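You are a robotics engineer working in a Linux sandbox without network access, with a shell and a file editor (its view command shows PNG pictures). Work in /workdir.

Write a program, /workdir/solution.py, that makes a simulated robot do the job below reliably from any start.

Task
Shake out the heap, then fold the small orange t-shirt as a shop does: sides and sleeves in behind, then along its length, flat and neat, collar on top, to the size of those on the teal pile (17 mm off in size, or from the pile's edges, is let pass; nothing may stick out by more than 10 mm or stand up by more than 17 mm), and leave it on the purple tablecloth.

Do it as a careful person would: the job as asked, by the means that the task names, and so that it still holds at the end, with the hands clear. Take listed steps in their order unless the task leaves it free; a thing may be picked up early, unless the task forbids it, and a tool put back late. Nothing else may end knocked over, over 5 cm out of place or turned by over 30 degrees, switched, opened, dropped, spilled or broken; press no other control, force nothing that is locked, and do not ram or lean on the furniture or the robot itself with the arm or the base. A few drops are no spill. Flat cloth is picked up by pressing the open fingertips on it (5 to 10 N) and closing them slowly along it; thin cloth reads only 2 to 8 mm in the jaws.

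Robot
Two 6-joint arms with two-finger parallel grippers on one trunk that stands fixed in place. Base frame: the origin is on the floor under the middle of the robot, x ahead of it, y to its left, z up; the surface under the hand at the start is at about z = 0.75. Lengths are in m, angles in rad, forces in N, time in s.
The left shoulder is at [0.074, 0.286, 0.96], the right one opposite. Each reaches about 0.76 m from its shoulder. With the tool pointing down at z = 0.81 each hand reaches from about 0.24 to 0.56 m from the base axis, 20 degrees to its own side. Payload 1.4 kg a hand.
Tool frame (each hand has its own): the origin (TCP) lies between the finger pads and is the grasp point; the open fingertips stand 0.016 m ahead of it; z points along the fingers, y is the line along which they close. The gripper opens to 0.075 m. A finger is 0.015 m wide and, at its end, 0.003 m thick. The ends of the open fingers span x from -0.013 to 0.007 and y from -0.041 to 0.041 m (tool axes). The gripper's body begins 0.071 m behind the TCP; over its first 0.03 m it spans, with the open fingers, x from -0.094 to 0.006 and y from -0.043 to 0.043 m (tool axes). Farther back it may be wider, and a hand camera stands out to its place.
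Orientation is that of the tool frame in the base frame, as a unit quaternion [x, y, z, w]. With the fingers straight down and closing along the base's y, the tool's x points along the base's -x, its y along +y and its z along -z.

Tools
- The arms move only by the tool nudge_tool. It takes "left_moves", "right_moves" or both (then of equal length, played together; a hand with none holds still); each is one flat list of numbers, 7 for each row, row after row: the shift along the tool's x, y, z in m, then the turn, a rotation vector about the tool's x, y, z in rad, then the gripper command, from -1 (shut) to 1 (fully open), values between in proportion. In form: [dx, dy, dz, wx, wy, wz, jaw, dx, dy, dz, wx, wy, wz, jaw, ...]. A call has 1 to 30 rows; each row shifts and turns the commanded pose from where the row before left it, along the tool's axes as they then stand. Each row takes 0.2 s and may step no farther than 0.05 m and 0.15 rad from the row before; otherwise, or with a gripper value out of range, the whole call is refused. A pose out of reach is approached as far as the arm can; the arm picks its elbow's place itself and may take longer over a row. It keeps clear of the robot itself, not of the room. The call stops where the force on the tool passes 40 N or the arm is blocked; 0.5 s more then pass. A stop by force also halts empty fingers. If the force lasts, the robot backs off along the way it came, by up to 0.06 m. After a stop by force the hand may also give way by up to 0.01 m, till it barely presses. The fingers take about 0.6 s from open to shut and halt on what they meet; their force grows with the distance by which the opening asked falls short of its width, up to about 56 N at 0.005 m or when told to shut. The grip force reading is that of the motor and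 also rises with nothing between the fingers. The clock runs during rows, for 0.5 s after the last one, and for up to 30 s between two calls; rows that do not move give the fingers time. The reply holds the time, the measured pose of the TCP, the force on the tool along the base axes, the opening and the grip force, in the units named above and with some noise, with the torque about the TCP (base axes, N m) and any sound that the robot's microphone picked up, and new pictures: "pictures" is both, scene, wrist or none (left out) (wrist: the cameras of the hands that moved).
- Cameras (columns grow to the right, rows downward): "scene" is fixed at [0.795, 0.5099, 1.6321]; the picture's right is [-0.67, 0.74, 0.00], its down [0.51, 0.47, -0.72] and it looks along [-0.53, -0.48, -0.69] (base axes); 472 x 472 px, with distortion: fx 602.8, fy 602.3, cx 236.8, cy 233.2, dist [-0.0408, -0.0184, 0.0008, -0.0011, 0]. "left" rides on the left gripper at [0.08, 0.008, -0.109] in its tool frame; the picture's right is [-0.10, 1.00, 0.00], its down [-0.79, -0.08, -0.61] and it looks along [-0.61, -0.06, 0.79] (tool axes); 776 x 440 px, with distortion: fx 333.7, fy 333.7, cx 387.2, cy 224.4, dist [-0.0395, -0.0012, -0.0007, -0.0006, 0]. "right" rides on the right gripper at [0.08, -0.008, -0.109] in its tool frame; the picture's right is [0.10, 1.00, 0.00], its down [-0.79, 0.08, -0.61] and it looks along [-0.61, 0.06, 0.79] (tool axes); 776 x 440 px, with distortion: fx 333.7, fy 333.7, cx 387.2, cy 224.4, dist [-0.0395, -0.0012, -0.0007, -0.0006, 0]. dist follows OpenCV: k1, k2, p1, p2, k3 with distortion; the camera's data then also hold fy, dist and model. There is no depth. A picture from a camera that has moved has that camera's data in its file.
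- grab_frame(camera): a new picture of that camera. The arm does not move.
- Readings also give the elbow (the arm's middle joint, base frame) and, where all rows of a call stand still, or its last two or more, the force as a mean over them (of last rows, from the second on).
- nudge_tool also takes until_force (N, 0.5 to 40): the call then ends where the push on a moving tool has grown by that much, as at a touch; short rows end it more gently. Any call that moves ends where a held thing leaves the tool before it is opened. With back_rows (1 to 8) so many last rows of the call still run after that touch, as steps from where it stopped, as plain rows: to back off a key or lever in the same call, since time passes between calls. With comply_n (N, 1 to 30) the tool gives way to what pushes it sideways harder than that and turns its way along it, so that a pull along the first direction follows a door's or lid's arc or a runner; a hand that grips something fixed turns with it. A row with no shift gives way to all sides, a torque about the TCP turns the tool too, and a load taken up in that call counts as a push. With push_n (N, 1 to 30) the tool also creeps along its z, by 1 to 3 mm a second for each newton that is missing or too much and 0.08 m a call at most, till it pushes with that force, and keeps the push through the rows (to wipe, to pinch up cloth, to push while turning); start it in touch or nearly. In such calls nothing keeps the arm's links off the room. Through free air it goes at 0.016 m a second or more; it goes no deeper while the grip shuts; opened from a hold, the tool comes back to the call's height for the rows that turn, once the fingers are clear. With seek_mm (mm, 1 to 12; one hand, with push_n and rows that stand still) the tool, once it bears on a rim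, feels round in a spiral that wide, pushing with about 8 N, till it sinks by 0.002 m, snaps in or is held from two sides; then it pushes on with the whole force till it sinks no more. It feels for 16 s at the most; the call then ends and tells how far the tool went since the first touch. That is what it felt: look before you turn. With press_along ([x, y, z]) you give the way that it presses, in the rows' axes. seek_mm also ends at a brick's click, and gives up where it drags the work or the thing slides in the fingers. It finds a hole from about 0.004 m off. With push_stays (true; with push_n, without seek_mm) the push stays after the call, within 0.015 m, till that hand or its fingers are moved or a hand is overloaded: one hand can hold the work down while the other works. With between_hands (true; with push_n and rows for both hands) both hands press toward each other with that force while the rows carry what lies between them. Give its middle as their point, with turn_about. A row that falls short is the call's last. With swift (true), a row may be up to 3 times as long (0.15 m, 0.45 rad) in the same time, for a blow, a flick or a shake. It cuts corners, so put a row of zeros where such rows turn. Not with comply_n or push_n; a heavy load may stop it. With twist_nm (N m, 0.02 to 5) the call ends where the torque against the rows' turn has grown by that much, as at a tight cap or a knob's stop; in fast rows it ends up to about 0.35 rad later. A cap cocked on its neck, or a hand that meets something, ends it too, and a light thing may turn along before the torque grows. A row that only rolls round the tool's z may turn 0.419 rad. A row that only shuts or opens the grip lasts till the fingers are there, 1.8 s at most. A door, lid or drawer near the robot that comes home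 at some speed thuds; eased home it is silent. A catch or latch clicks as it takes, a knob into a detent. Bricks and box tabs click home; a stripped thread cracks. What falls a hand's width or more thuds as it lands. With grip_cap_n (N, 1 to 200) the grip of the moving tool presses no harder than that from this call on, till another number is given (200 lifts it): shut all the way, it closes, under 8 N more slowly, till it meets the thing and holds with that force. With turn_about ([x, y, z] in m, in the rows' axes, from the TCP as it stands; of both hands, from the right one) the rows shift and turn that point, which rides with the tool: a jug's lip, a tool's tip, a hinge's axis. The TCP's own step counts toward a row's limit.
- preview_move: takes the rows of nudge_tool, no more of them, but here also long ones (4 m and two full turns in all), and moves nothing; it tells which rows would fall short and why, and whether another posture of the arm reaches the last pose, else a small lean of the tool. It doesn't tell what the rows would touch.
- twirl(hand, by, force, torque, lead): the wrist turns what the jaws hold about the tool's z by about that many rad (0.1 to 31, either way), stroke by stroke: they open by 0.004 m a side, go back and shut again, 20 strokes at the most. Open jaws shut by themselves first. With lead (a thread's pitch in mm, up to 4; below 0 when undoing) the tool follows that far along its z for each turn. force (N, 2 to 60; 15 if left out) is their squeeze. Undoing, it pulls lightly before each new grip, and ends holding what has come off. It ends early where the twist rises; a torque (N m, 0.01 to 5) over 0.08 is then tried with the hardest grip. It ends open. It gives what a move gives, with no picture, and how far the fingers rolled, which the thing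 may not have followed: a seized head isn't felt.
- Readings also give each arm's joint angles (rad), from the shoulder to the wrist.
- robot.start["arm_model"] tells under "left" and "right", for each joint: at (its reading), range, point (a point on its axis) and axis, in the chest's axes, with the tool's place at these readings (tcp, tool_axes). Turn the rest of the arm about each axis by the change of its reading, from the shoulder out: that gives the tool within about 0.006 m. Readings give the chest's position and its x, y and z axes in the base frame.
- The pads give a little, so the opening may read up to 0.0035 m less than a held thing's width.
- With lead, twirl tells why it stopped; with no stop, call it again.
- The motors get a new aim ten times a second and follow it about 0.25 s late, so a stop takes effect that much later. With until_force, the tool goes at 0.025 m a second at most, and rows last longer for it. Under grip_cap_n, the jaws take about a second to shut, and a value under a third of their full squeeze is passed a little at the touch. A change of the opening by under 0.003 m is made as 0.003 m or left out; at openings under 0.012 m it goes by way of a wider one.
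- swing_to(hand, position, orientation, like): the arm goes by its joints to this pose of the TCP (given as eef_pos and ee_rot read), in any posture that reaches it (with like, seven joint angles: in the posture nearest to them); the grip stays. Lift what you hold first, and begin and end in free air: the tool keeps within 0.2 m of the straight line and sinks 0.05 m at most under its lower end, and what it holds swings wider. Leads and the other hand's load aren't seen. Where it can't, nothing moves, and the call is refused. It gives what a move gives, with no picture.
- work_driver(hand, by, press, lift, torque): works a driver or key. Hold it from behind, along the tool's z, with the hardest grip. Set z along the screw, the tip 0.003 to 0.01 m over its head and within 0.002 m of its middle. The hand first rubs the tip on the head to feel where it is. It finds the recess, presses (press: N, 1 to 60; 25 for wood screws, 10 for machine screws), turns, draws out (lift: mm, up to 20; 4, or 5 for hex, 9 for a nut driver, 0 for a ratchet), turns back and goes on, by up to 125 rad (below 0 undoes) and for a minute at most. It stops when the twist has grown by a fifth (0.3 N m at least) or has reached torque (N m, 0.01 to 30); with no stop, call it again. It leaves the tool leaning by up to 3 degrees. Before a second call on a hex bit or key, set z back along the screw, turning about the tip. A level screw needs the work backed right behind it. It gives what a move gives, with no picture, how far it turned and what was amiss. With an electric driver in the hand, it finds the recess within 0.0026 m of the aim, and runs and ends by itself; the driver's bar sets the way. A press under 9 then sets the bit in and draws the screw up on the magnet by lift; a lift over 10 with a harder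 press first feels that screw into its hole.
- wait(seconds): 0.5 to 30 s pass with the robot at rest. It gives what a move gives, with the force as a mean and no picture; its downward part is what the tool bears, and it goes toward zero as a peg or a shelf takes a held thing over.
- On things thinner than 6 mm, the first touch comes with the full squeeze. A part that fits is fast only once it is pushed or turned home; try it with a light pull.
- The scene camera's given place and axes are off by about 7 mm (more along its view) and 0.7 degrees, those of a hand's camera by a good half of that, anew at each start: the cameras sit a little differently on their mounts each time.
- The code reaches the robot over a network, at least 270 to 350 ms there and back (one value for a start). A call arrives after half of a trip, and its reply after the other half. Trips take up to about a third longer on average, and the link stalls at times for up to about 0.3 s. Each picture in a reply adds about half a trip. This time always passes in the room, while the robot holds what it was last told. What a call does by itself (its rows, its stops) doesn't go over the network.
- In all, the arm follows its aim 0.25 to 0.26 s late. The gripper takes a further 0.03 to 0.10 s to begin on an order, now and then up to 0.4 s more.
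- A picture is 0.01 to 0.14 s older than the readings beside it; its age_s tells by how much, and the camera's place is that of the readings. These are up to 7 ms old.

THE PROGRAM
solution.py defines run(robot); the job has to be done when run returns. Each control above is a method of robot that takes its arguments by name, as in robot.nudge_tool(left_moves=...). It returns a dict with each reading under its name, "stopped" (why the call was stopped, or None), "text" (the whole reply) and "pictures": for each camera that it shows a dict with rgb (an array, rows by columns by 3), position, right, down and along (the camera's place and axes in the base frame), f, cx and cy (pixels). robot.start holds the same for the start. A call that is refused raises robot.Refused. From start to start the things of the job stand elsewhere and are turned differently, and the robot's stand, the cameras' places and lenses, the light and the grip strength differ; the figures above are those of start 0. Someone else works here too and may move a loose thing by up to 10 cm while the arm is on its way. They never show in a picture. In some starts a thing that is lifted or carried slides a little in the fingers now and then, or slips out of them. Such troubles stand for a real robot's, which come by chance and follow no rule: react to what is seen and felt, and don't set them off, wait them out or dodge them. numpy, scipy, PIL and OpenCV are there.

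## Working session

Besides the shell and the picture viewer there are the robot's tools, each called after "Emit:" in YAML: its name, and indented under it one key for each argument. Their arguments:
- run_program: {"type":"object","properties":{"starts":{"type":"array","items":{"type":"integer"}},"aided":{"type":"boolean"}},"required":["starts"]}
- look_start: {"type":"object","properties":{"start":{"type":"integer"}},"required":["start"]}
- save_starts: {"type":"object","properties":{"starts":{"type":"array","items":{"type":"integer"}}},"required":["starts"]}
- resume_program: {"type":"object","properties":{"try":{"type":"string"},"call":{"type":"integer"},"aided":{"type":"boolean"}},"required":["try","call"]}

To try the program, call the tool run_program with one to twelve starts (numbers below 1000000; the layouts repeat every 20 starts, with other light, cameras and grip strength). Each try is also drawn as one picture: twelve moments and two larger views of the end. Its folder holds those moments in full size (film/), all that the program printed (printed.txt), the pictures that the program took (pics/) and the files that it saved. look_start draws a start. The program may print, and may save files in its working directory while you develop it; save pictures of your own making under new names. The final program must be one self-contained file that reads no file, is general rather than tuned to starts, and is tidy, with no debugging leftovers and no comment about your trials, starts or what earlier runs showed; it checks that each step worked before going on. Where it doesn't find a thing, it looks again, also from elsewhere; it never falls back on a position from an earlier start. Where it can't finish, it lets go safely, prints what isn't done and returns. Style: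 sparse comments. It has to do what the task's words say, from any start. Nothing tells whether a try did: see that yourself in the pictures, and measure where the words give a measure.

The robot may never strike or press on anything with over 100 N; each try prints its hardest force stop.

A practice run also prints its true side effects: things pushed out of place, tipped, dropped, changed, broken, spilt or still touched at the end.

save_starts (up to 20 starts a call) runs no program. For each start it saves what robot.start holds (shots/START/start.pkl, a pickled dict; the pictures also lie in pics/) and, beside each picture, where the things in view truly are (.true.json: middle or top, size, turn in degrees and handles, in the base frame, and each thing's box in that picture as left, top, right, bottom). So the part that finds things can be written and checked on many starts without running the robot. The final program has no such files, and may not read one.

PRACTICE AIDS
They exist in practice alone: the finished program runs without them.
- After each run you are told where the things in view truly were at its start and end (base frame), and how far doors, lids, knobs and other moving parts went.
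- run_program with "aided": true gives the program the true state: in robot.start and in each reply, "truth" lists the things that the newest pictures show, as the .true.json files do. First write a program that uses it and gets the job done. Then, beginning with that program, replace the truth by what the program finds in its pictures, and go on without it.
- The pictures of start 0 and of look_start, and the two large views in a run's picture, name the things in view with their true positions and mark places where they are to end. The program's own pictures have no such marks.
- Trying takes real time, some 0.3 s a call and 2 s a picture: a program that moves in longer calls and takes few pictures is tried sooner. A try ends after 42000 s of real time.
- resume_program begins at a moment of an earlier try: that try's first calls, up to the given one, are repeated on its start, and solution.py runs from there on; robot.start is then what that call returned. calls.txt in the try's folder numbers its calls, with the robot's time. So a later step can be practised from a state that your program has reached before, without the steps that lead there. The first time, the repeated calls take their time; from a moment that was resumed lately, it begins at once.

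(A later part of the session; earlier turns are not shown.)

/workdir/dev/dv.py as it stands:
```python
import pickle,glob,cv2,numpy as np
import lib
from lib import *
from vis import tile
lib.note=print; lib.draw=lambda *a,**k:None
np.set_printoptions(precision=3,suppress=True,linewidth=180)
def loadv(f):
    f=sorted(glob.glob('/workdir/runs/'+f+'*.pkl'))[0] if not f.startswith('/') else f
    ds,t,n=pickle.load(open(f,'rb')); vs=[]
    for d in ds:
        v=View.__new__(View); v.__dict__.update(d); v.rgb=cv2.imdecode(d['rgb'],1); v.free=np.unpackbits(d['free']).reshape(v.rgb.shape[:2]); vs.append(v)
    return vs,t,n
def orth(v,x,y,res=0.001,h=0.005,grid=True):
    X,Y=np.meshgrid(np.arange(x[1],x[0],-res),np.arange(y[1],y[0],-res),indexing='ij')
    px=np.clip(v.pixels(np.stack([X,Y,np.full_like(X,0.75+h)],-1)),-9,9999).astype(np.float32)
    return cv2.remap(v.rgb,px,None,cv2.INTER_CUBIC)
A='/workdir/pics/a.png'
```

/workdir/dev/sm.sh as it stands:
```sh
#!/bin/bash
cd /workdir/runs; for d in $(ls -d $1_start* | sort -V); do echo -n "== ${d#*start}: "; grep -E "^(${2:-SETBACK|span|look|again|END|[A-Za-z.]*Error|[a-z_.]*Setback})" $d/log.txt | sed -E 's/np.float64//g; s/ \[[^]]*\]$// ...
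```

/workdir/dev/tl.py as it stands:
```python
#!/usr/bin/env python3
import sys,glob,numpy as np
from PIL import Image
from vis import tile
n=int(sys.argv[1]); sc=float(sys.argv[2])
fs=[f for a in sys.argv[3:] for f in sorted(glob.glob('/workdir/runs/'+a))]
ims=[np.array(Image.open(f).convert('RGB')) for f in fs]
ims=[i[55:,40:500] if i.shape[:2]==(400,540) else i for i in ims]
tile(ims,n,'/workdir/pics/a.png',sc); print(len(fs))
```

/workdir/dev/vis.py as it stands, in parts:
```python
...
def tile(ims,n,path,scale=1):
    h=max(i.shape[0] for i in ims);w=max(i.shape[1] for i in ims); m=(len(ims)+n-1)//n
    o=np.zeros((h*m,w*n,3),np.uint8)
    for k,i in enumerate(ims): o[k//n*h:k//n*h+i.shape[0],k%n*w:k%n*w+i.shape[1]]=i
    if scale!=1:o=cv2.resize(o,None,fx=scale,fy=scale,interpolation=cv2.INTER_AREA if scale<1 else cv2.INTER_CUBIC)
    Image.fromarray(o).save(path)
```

```bash
cd /workdir/dev; ./sm.sh 012 "SETBACK|span|look|again|  skim|[A-Za-z.]*Error|[a-z_.]*Setback" 60; python3 tl.py 6 0.7 '012_start4/d*[kd].png' '012_start6/d*[kd].png' '012_start8/d*[kd].png' '012_start10/d*[kd].png' '012_start11/d*[kd].png' '012_start12/d*[kd].png'
```

```text
== 0: look 0.412 C open 0.2;span 0.518;look 0.952 C P open 0.69;span 0.482;look 0.941 C open 0.78;span 0.489;look 0.947 C open 0.64;look 0.948 C open 0.72;
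== 1: look 0.388 C open 0.2;span 0.407;look 0.907 C open 0.59;look 0.945 C P open 0.78;span 0.482;look 0.937 C open 0.76;  skim at;  skimmed [-0.    -0.001  0.005] 0.0;  skim at;  skimmed [ 0.    -0.     0.003] 0.0016;look 0.923 C P open 0.68;
== 2: look 0.36 C open 0.2;span 0.495;look 0.952 C P open 0.66;span 0.489;look 0.961 C open 0.74;span 0.486;look 0.771 C open 0.48;span 0.488;look 0.938 C open 0.63;span 0.515;look 0.932 C open 0.63;span 0.449;
== 4: look 0.412 C open 0.19;span 0.474;look 0.962 C open 0.69;  skim at;  skimmed [ 0.    -0.002  0.008] 0.0;  skim at;  skimmed [ 0.    -0.001  0.007] 0.0;  skim at;  skimmed [ 0.001 -0.     0.006] 0.0;  skim at;  skimmed [0.    0.001 0.003] 0.0;SETBACK the left hand has lost the cloth;look 0.925 C open 0.65;  skim at;  skimmed [-0.     0.     0.009] 0.0;  skim at;  skimmed [0.001 0.001 0.006] 0.0;  skim at;  skimmed [-0.    -0.     0.005] 0.0016;look 0.845 C open 0.67;span 0.364;look 0.732 C open 0.41;span 0.388;
== 6: look 0.403 C open 0.19;span 0.469;look 0.941 C P open 0.65;span 0.481;look 0.952 C open 0.7;  skim at;  skimmed [0.002 0.    0.007] 0.0;  skim at;  skimmed [-0.001 -0.001  0.005] 0.0;  skim at;  skimmed [-0.    -0.002  0.003] 0.0;SETBACK the left hand has lost the cloth;look 0.948 C open 0.69;  skim at;  skimmed [ 0.001 -0.     0.007] 0.0;  skim at;  skimmed [ 0.001 -0.001  0.004] 0.0;  skim at;  skimmed [0.    0.    0.003] 0.0019;look 0.941 C P open 0.76;
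== 8: look 0.38 C open 0.19;span 0.479;look 0.959 C open 0.7;  skim at;  skimmed [ 0.001 -0.     0.005] 0.0;  skim at;  skimmed [-0.    -0.001  0.003] 0.0009;look 0.952 C P open 0.74;look 0.957 C open 0.75;again 0.86;
== 10: look 0.385 C open 0.19;span 0.481;look 0.966 C open 0.69;span 0.442;look 0.755 C open 0.46;SETBACK the left hand has lost the cloth;look 0.736 C open 0.4;SETBACK the right hand has lost the cloth;look 0.716 C open 0.4;SETBACK stopped in row 3 (right hand): the held thing left t;look 0.728 C open 0.4;span 0.471;
== 11: look 0.373 C open 0.19;span 0.48;look 0.946 C P open 0.64;span 0.408;look 0.879 C P open 0.54;span 0.478;look 0.931 C open 0.59;span 0.482;look 0.953 C open 0.61;
== 12: look 0.421 C open 0.19;span 0.426;look 0.95 C open 0.74;span 0.476;look 0.854 C open 0.58;span 0.467;look 0.957 C open 0.75;  skim at;  skimmed [0.001 0.001 0.006] 0.0;  skim at;  skimmed [-0.    -0.001  0.005] 0.0;  skim at;  skimmed [ 0.    -0.002  0.003] 0.0;SETBACK the left hand has lost the cloth;look 0.958 C open 0.75;  skim at;  skimmed [0.001 0.    0.006] 0.0;  skim at;  skimmed [ 0.    -0.001  0.005] 0.0;  skim at;  skimmed [ 0.001 -0.     0.002] 0.0;SETBACK the left hand has lost the cloth;
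== 17: look 0.381 C open 0.19;span 0.477;look 0.945 C P open 0.64;span 0.441;look 0.955 C open 0.64;span 0.479;look 0.891 C open 0.57;span 0.519;look 0.934 C open 0.62;
== 18: look 0.383 C open 0.19;span 0.442;look 0.963 C open 0.74;span 0.449;look 0.916 C open 0.59;look 0.94 C open 0.72;look 0.962 C P open 0.77;look 0.951 C open 0.74;again 0.864;
== 19: look 0.379 C open 0.19;span 0.446;look 0.917 C P open 0.64;span 0.443;look 0.927 C open 0.62;span 0.462;look 0.846 C open 0.53;span 0.496;look 0.89 C open 0.59;
31
```

View /workdir/pics/a.png

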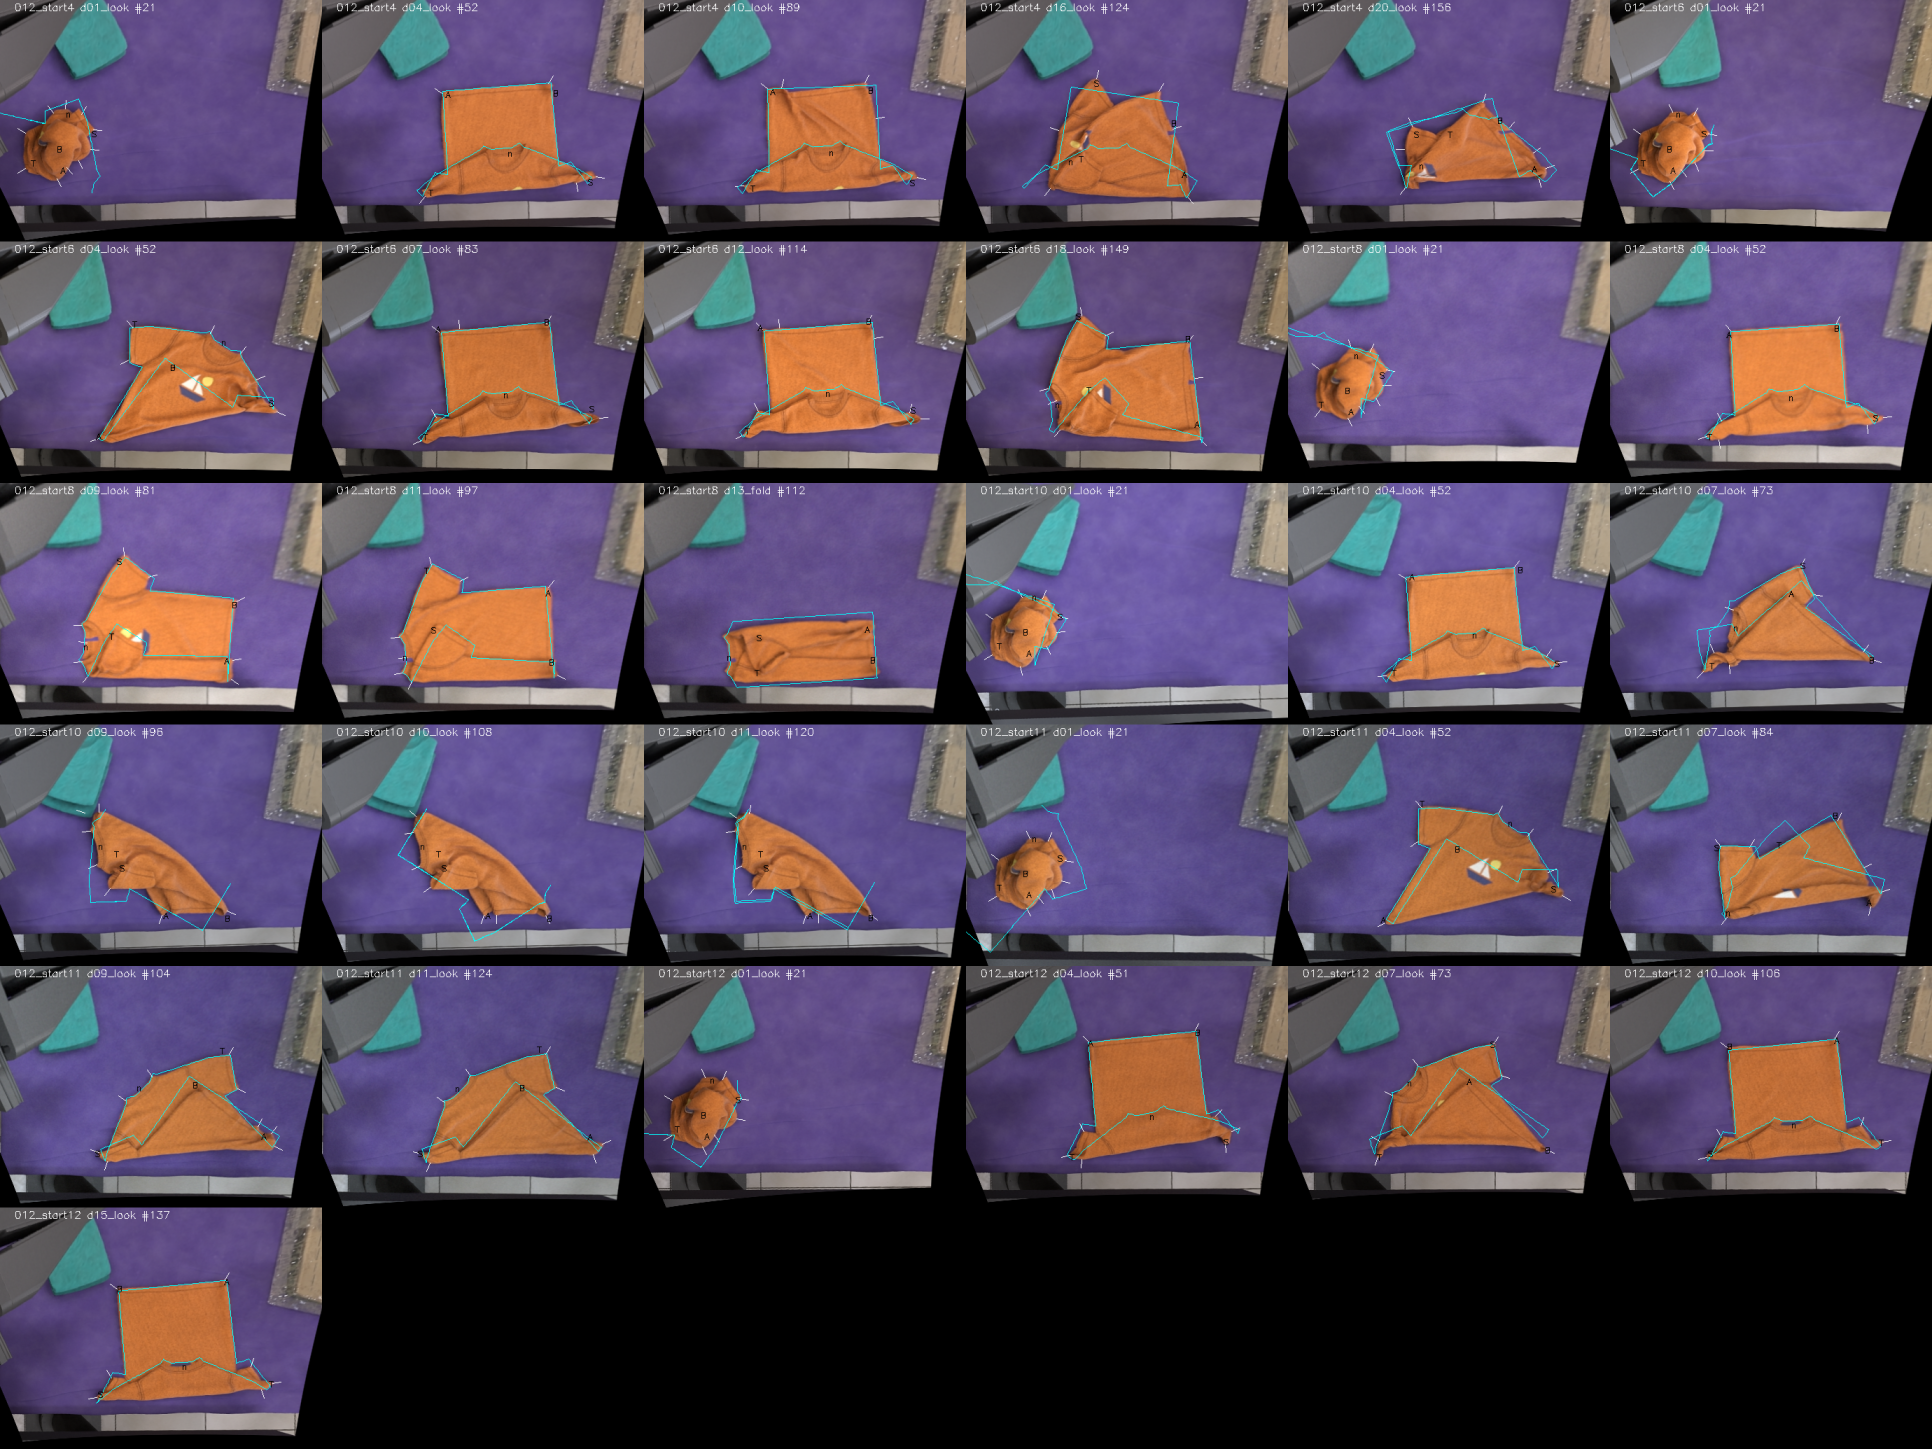

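```bash
cd /workdir/dev; python3 tl.py 6 0.7 $(for s in 17 18 19 0 1 2; do echo "012_start$s/d0[2-9]*[kd].png 012_start$s/d[12]*[kd].png"; done)
```

```text
28
```

View /workdir/pics/a.png

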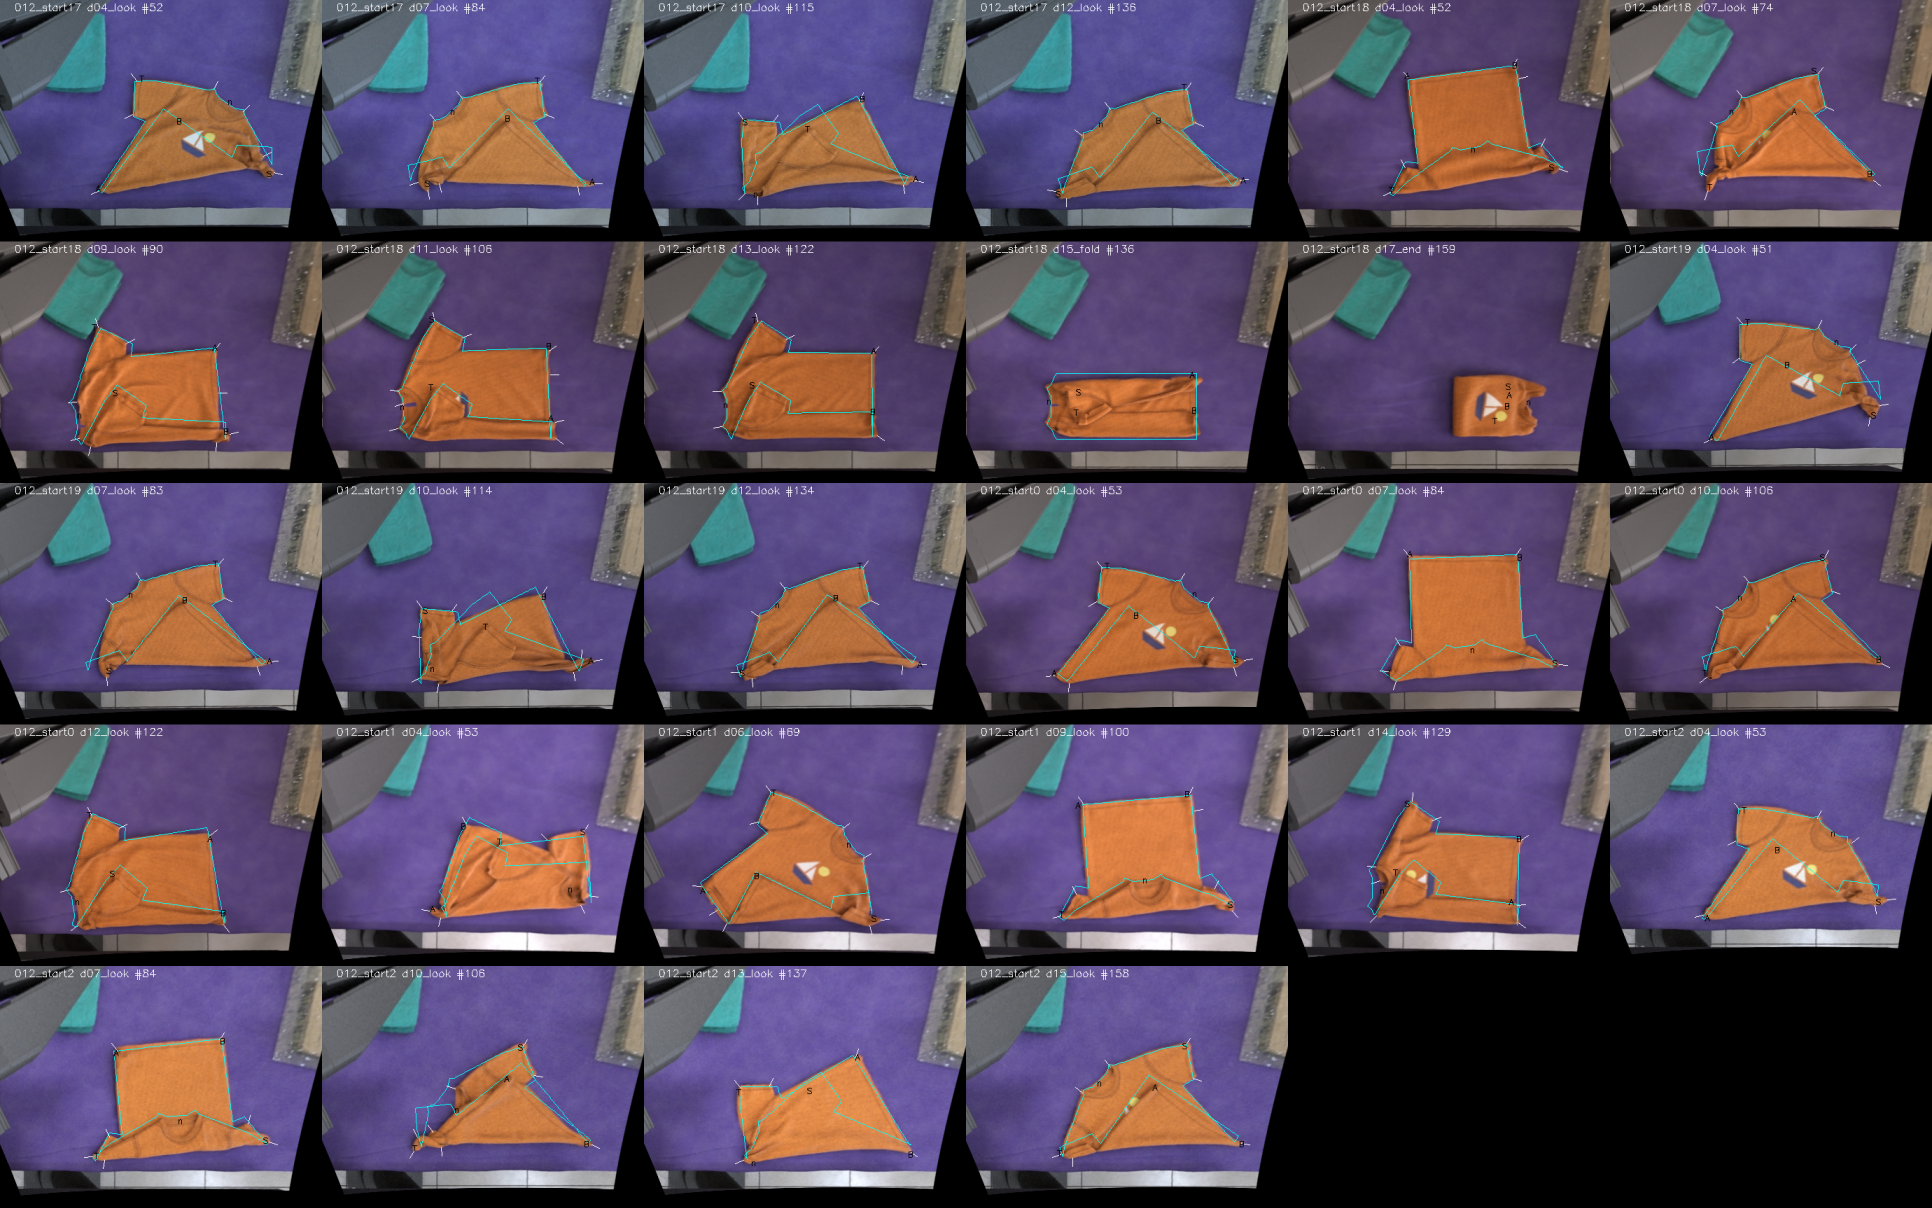

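```bash
cd /workdir/runs; for s in 8 18; do echo == $s; sed -n '/^line/,$p' 012_start$s/log.txt | grep -v -E "grab_|truth|^#" | cut -c1-330; done
```

```text
== 8
line [ 0.23  -0.345  0.22   0.046] [-0.111 -0.082]
  hover left [0.536 0.002] [ 0.008 -0.002] 0.96 yaw 4 out 14 lean 27
  hover right [ 0.476 -0.318] [0. 0.] 0.99 yaw -37 out -37 lean 0
  folded to [ 0.284 -0.006  0.778] [ 0.368 -0.319  0.78 ] [ 0.285 -0.006  0.78 ] [ 0.367 -0.32   0.78 ]
again 0.86 [0.298 0.078 0.067]
   -> d13_fold
edges [ 0.4   -0.336  0.38   0.054  0.232 -0.347  0.217  0.043] widths [0.169 0.163] len 0.44121026201982627
line [ 0.388 -0.134  0.225 -0.141]
Traceback (most recent call last):
  File "solution.py", line 1058, in dev_run
    try: body(robot, k)
         ~~~~^^^^^^^^^^
  File "solution.py", line 1083, in body
    w.fold_length(lie,mask)
    ~~~~~~~~~~~~~^^^^^^^^^^
  File "solution.py", line 1006, in fold_length
    self.fold_over(mask, targets, line, OPT["top_h"], 0.018, 0.02, OPT["drag"], OPT["top_open"])
    ~~~~~~~~~~~~~~^^^^^^^^^^^^^^^^^^^^^^^^^^^^^^^^^^^^^^^^^^^^^^^^^^^^^^^^^^^^^^^^^^^^^^^^^^^^^^
  File "solution.py", line 974, in fold_over
    self.take(mask, targets, {h: arc(c.grip) for h, c in targets.items()}, opening=opening)
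    ~~~~~~~~~^^^^^^^^^^^^^^^^^^^^^^^^^^^^^^^^^^^^^^^^^^^^^^^^^^^^^^^^^^^^^^^^^^^^^^^^^^^^^^
  File "solution.py", line 725, in take
    poses = self.plan_grips(targets, later)[1]
            ~~~~~~~~~~~~~~~^^^^^^^^^^^^^^^^
  File "solution.py", line 713, in plan_grips
    for cost, poses in self.options(h, corner, later[h] if later else ())] for h, corner in targets.items()]
                       ~~~~~~~~~~~~^^^^^^^^^^^^^^^^^^^^^^^^^^^^^^^^^^^^^^
  File "solution.py", line 706, in options
    poses += [(q, rig.reachable(hand, q, rot)) for q in later]
                  ~~~~~~~~~~~~~^^^^^^^^^^^^^^
  File "solution.py", line 386, in reachable
    raise Setback(f"the {hand} hand cannot reach {np.round(p, 2)}")
<run_path>.Setback: the right hand cannot reach [0.23 0.19 0.79]

END cpu 29
== 18
line [ 0.229 -0.334  0.225  0.056] [-0.086 -0.087]
  hover left [ 0.543 -0.01 ] [ 0.002 -0.002] 0.96 yaw -16 out 14 lean 27
  hover right [ 0.457 -0.325] [0.    0.002] 0.98 yaw -41 out -41 lean 0
  folded to [ 0.298 -0.017  0.781] [ 0.385 -0.324  0.782] [ 0.292 -0.015  0.78 ] [ 0.387 -0.324  0.78 ]
again 0.864 [ 0.318  0.08  -0.001]
   -> d15_fold
edges [ 0.403 -0.34   0.39   0.05   0.23  -0.34   0.231  0.05 ] widths [0.173 0.159] len 0.45028308482896406
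line [ 0.393 -0.137  0.234 -0.139]
  hover right [0.368 0.074] [0.002 0.006] 0.96 yaw -69 out 91 lean -20
  hover left [0.254 0.062] [0. 0.] 0.97 yaw -99 out 91 lean 10
  folded to [ 0.257 -0.28   0.787] [ 0.372 -0.293  0.785] [ 0.259 -0.28   0.784] [ 0.376 -0.294  0.784]
   -> d17_end
end {'name': 'small orange t-shirt', 'centre': [0.331, -0.252, 0.763], 'corners': [[0.384, -0.384, 0.781], [0.411, -0.151, 0.768], [0.246, -0.145, 0.765], [0.253, -0.376, 0.751]], 'top_z': 0.79, 'own_corners': [[0.351, -0.312, 0.759], [0.319, -0.304, 0.756], [0.376, -0.308, 0.763], [0.278, -0.273, 0.759]], 'lies_open': 0.27, 'ne
END cpu 35
```

```bash
cd /workdir/dev; cat > t2.py <<'E'
from dv import *
vs,t,n=loadv('012_start18/d17')
ims=[v.rgb[:360,60:716] for v in vs[2:]]
for f in ['012_start18/d15','012_start8/d13']:
    v,t,n=loadv(f); ims.append(orth(v[0],(0.17,0.458),(-0.4,0.125),0.0008))
tile(ims,3,A,1)
E
python3 t2.py
```

```text
(no output)
```

View /workdir/pics/a.png

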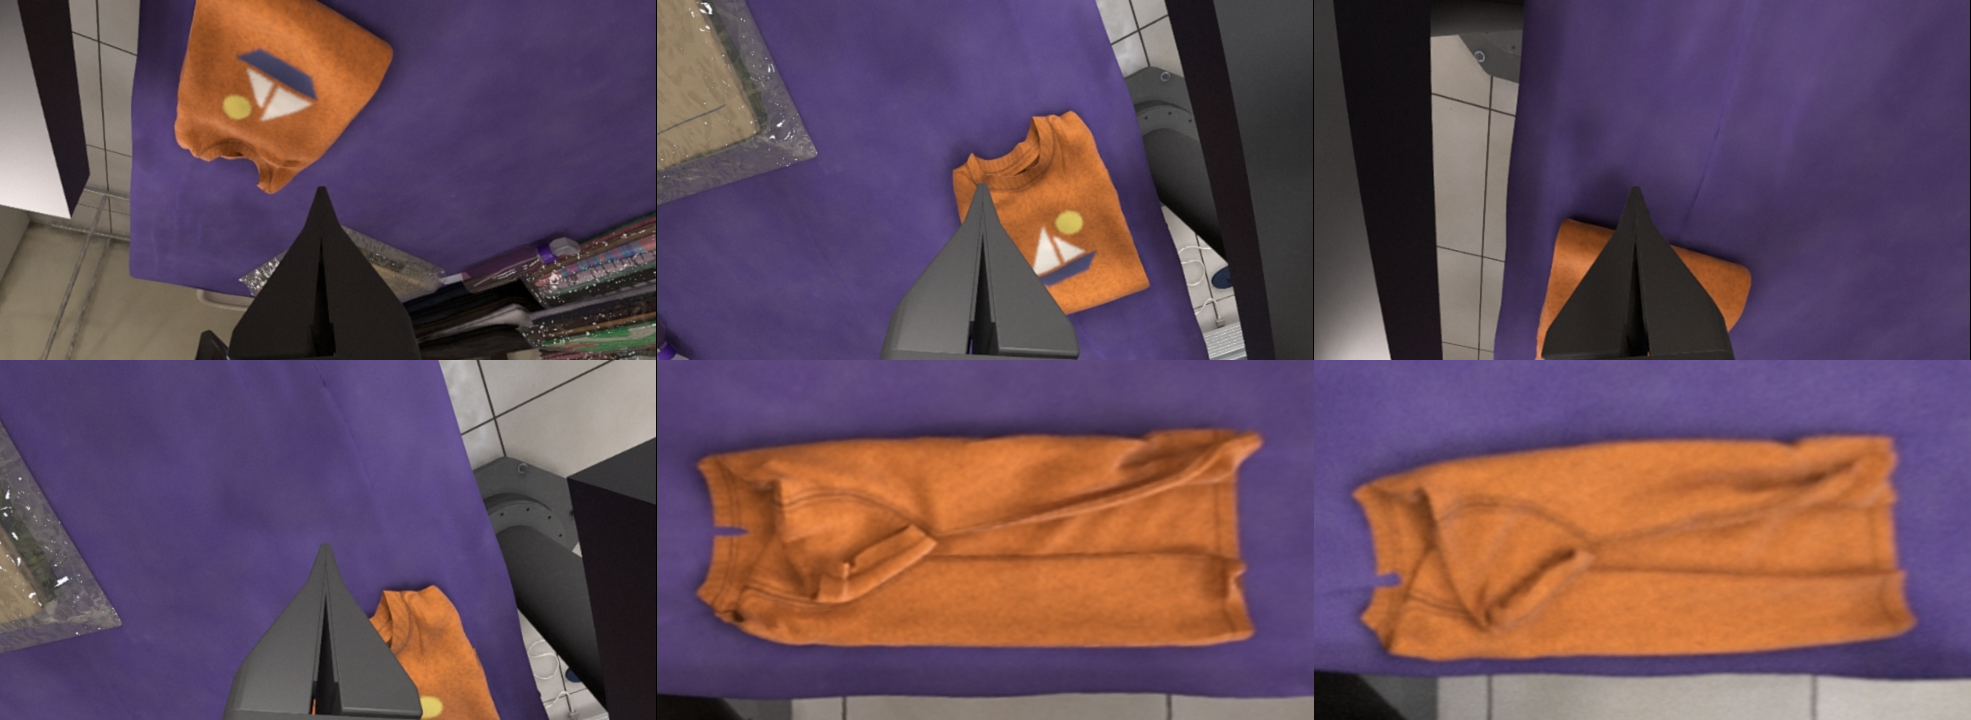

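View /workdir/runs/012_start18/film.png

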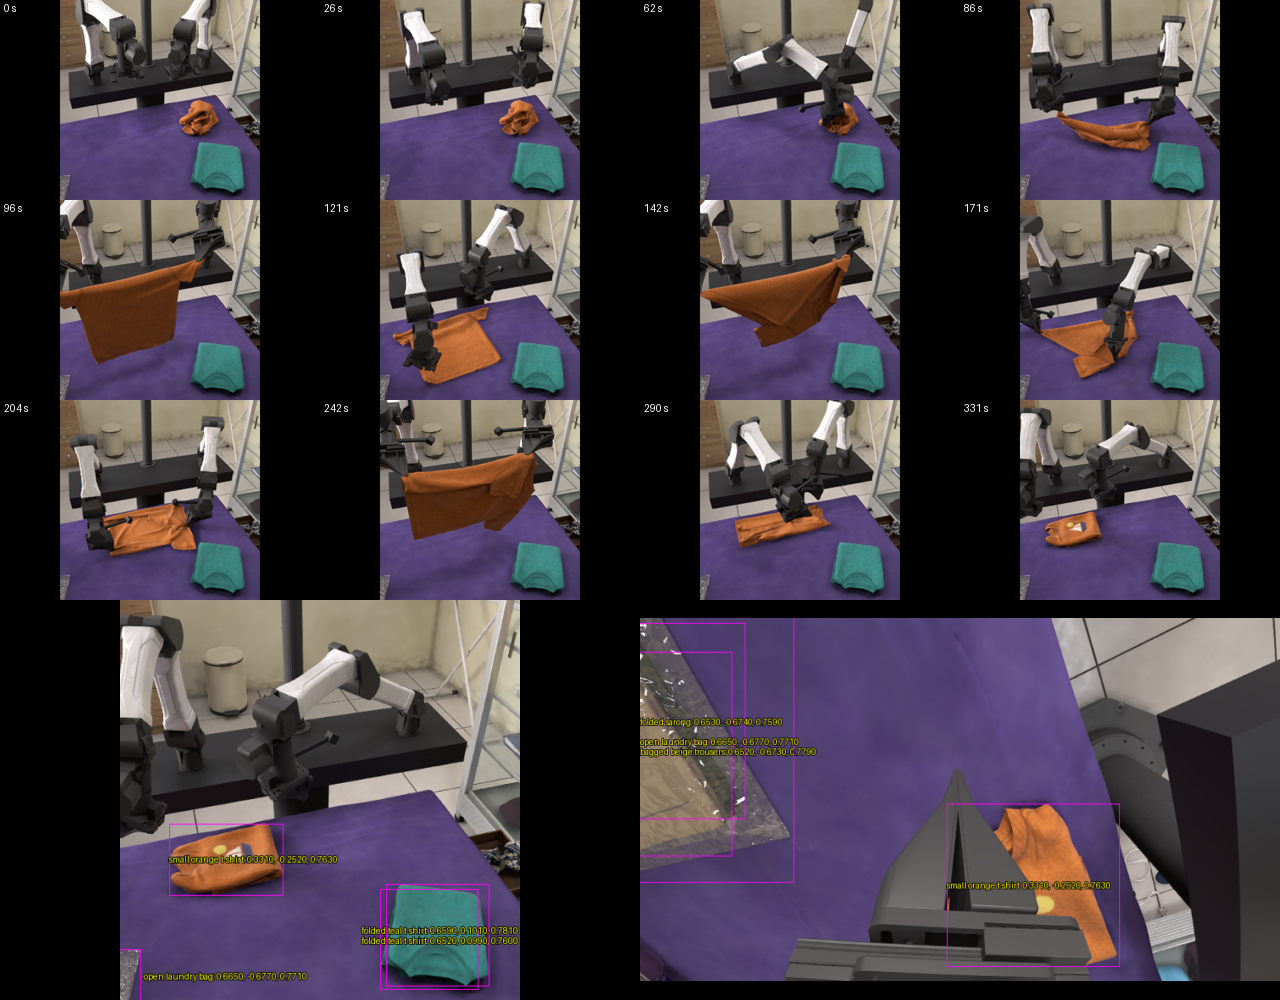

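```bash
cd /workdir/dev; cat > t2.py <<'E'
from dv import *
fs=[f for s in (4,6,8,12,1) for f in sorted(glob.glob(f'/workdir/runs/012_start{s}/s*skim*'))]
ims=[]
for f in fs:
    im=np.ascontiguousarray(cv2.imread(f)[20:300,230:545,::-1]); cv2.putText(im,f[18:-14],(5,15),0,0.5,(255,255,255)); ims.append(im)
tile(ims,6,A,1)
E
python3 t2.py
```

```text
(no output)
```

View /workdir/pics/a.png

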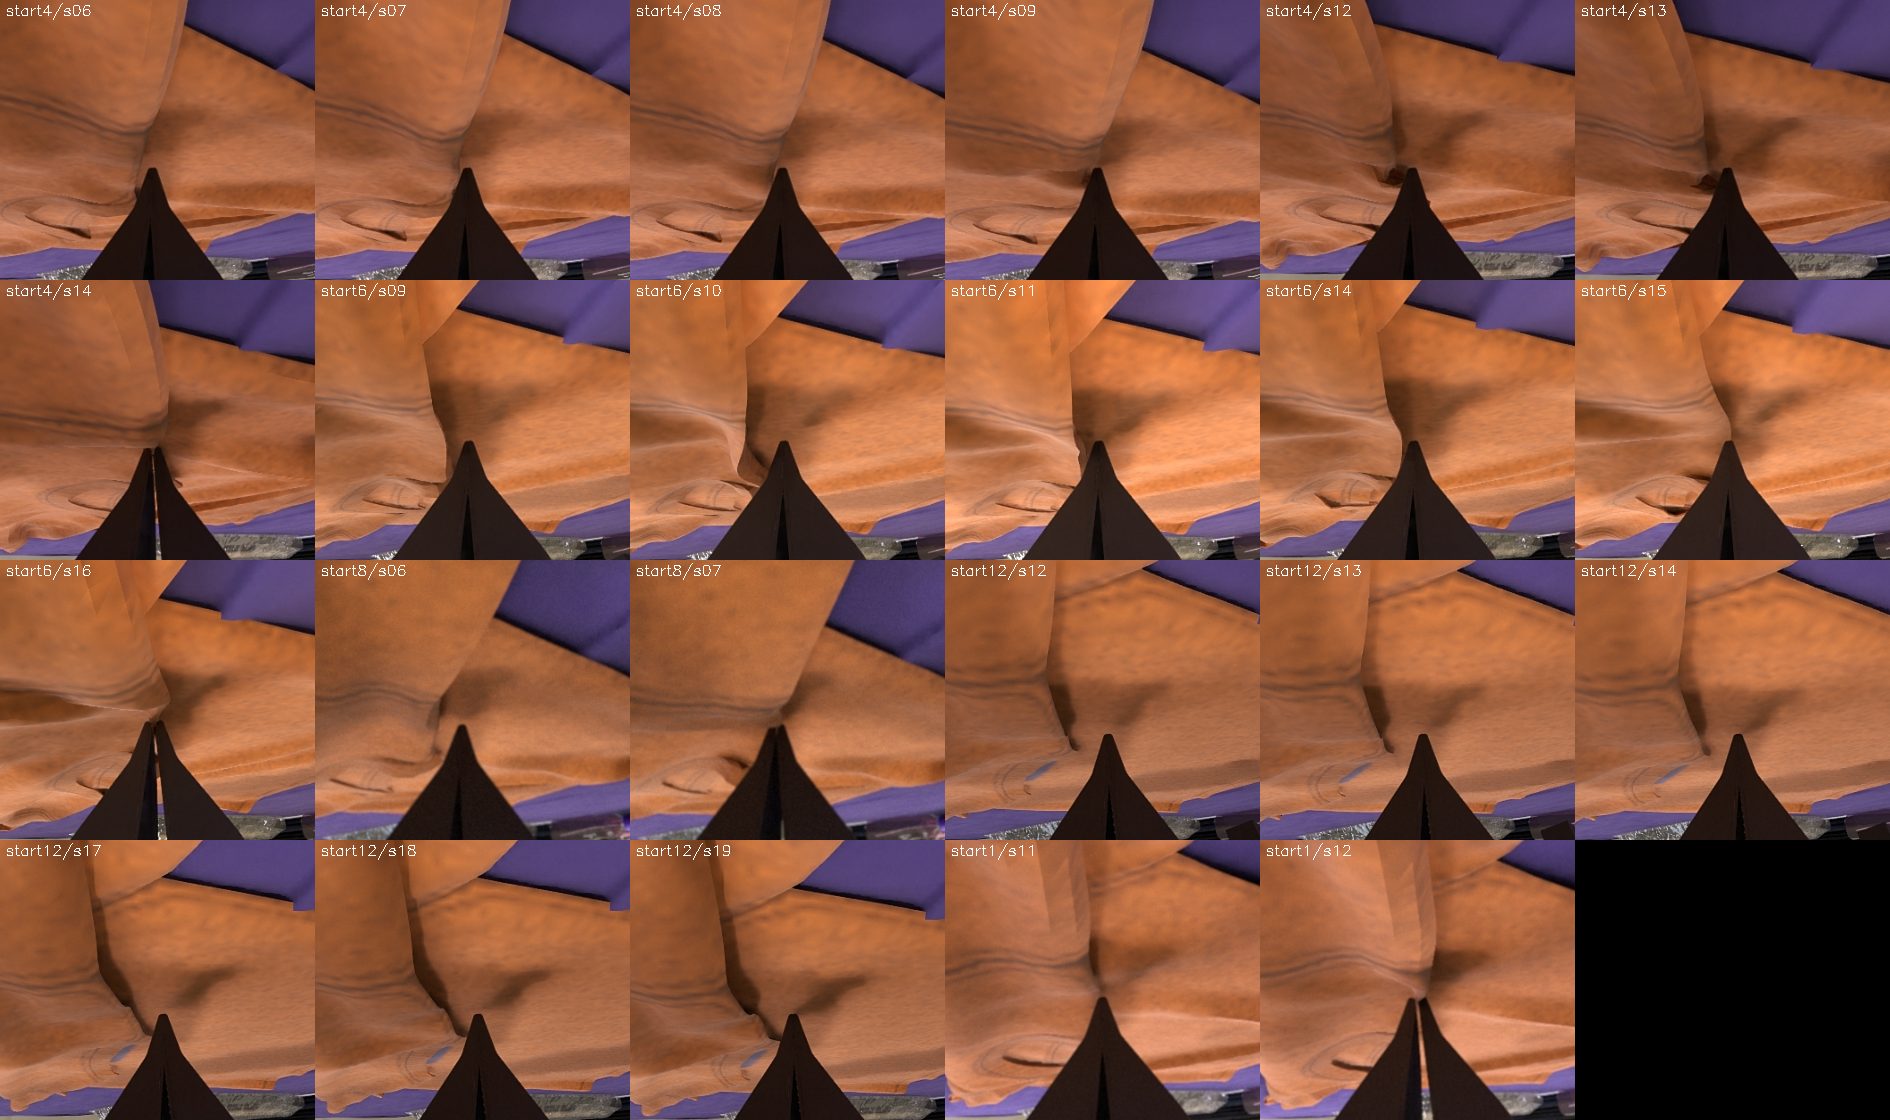

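```bash
cd /workdir/dev; cat > t2.py <<'E'
from dv import *
ims=[]
for f in ['10/s06','2/s09','18/s06','12/s06','0/s09','8/s08','8/s10','4/s15','6/s17','18/s08']:
    im=np.ascontiguousarray(cv2.imread(glob.glob(f'/workdir/runs/012_start{f}*')[0])[0:400,0:472,::-1]); cv2.putText(im,f,(5,15),0,0.6,(255,255,0)); ims.append(cv2.resize(im,None,fx=0.8,fy=0.8))
for s in (4,8,10,12,18,6,11,17,19,0):
    im=cv2.imread(glob.glob(f'/workdir/runs/012_start{s}/d02*.png')[0])[55:375,90:468,::-1]; ims.append(im)
tile(ims,5,A,1)
E
python3 t2.py
```

```text
(no output)
```

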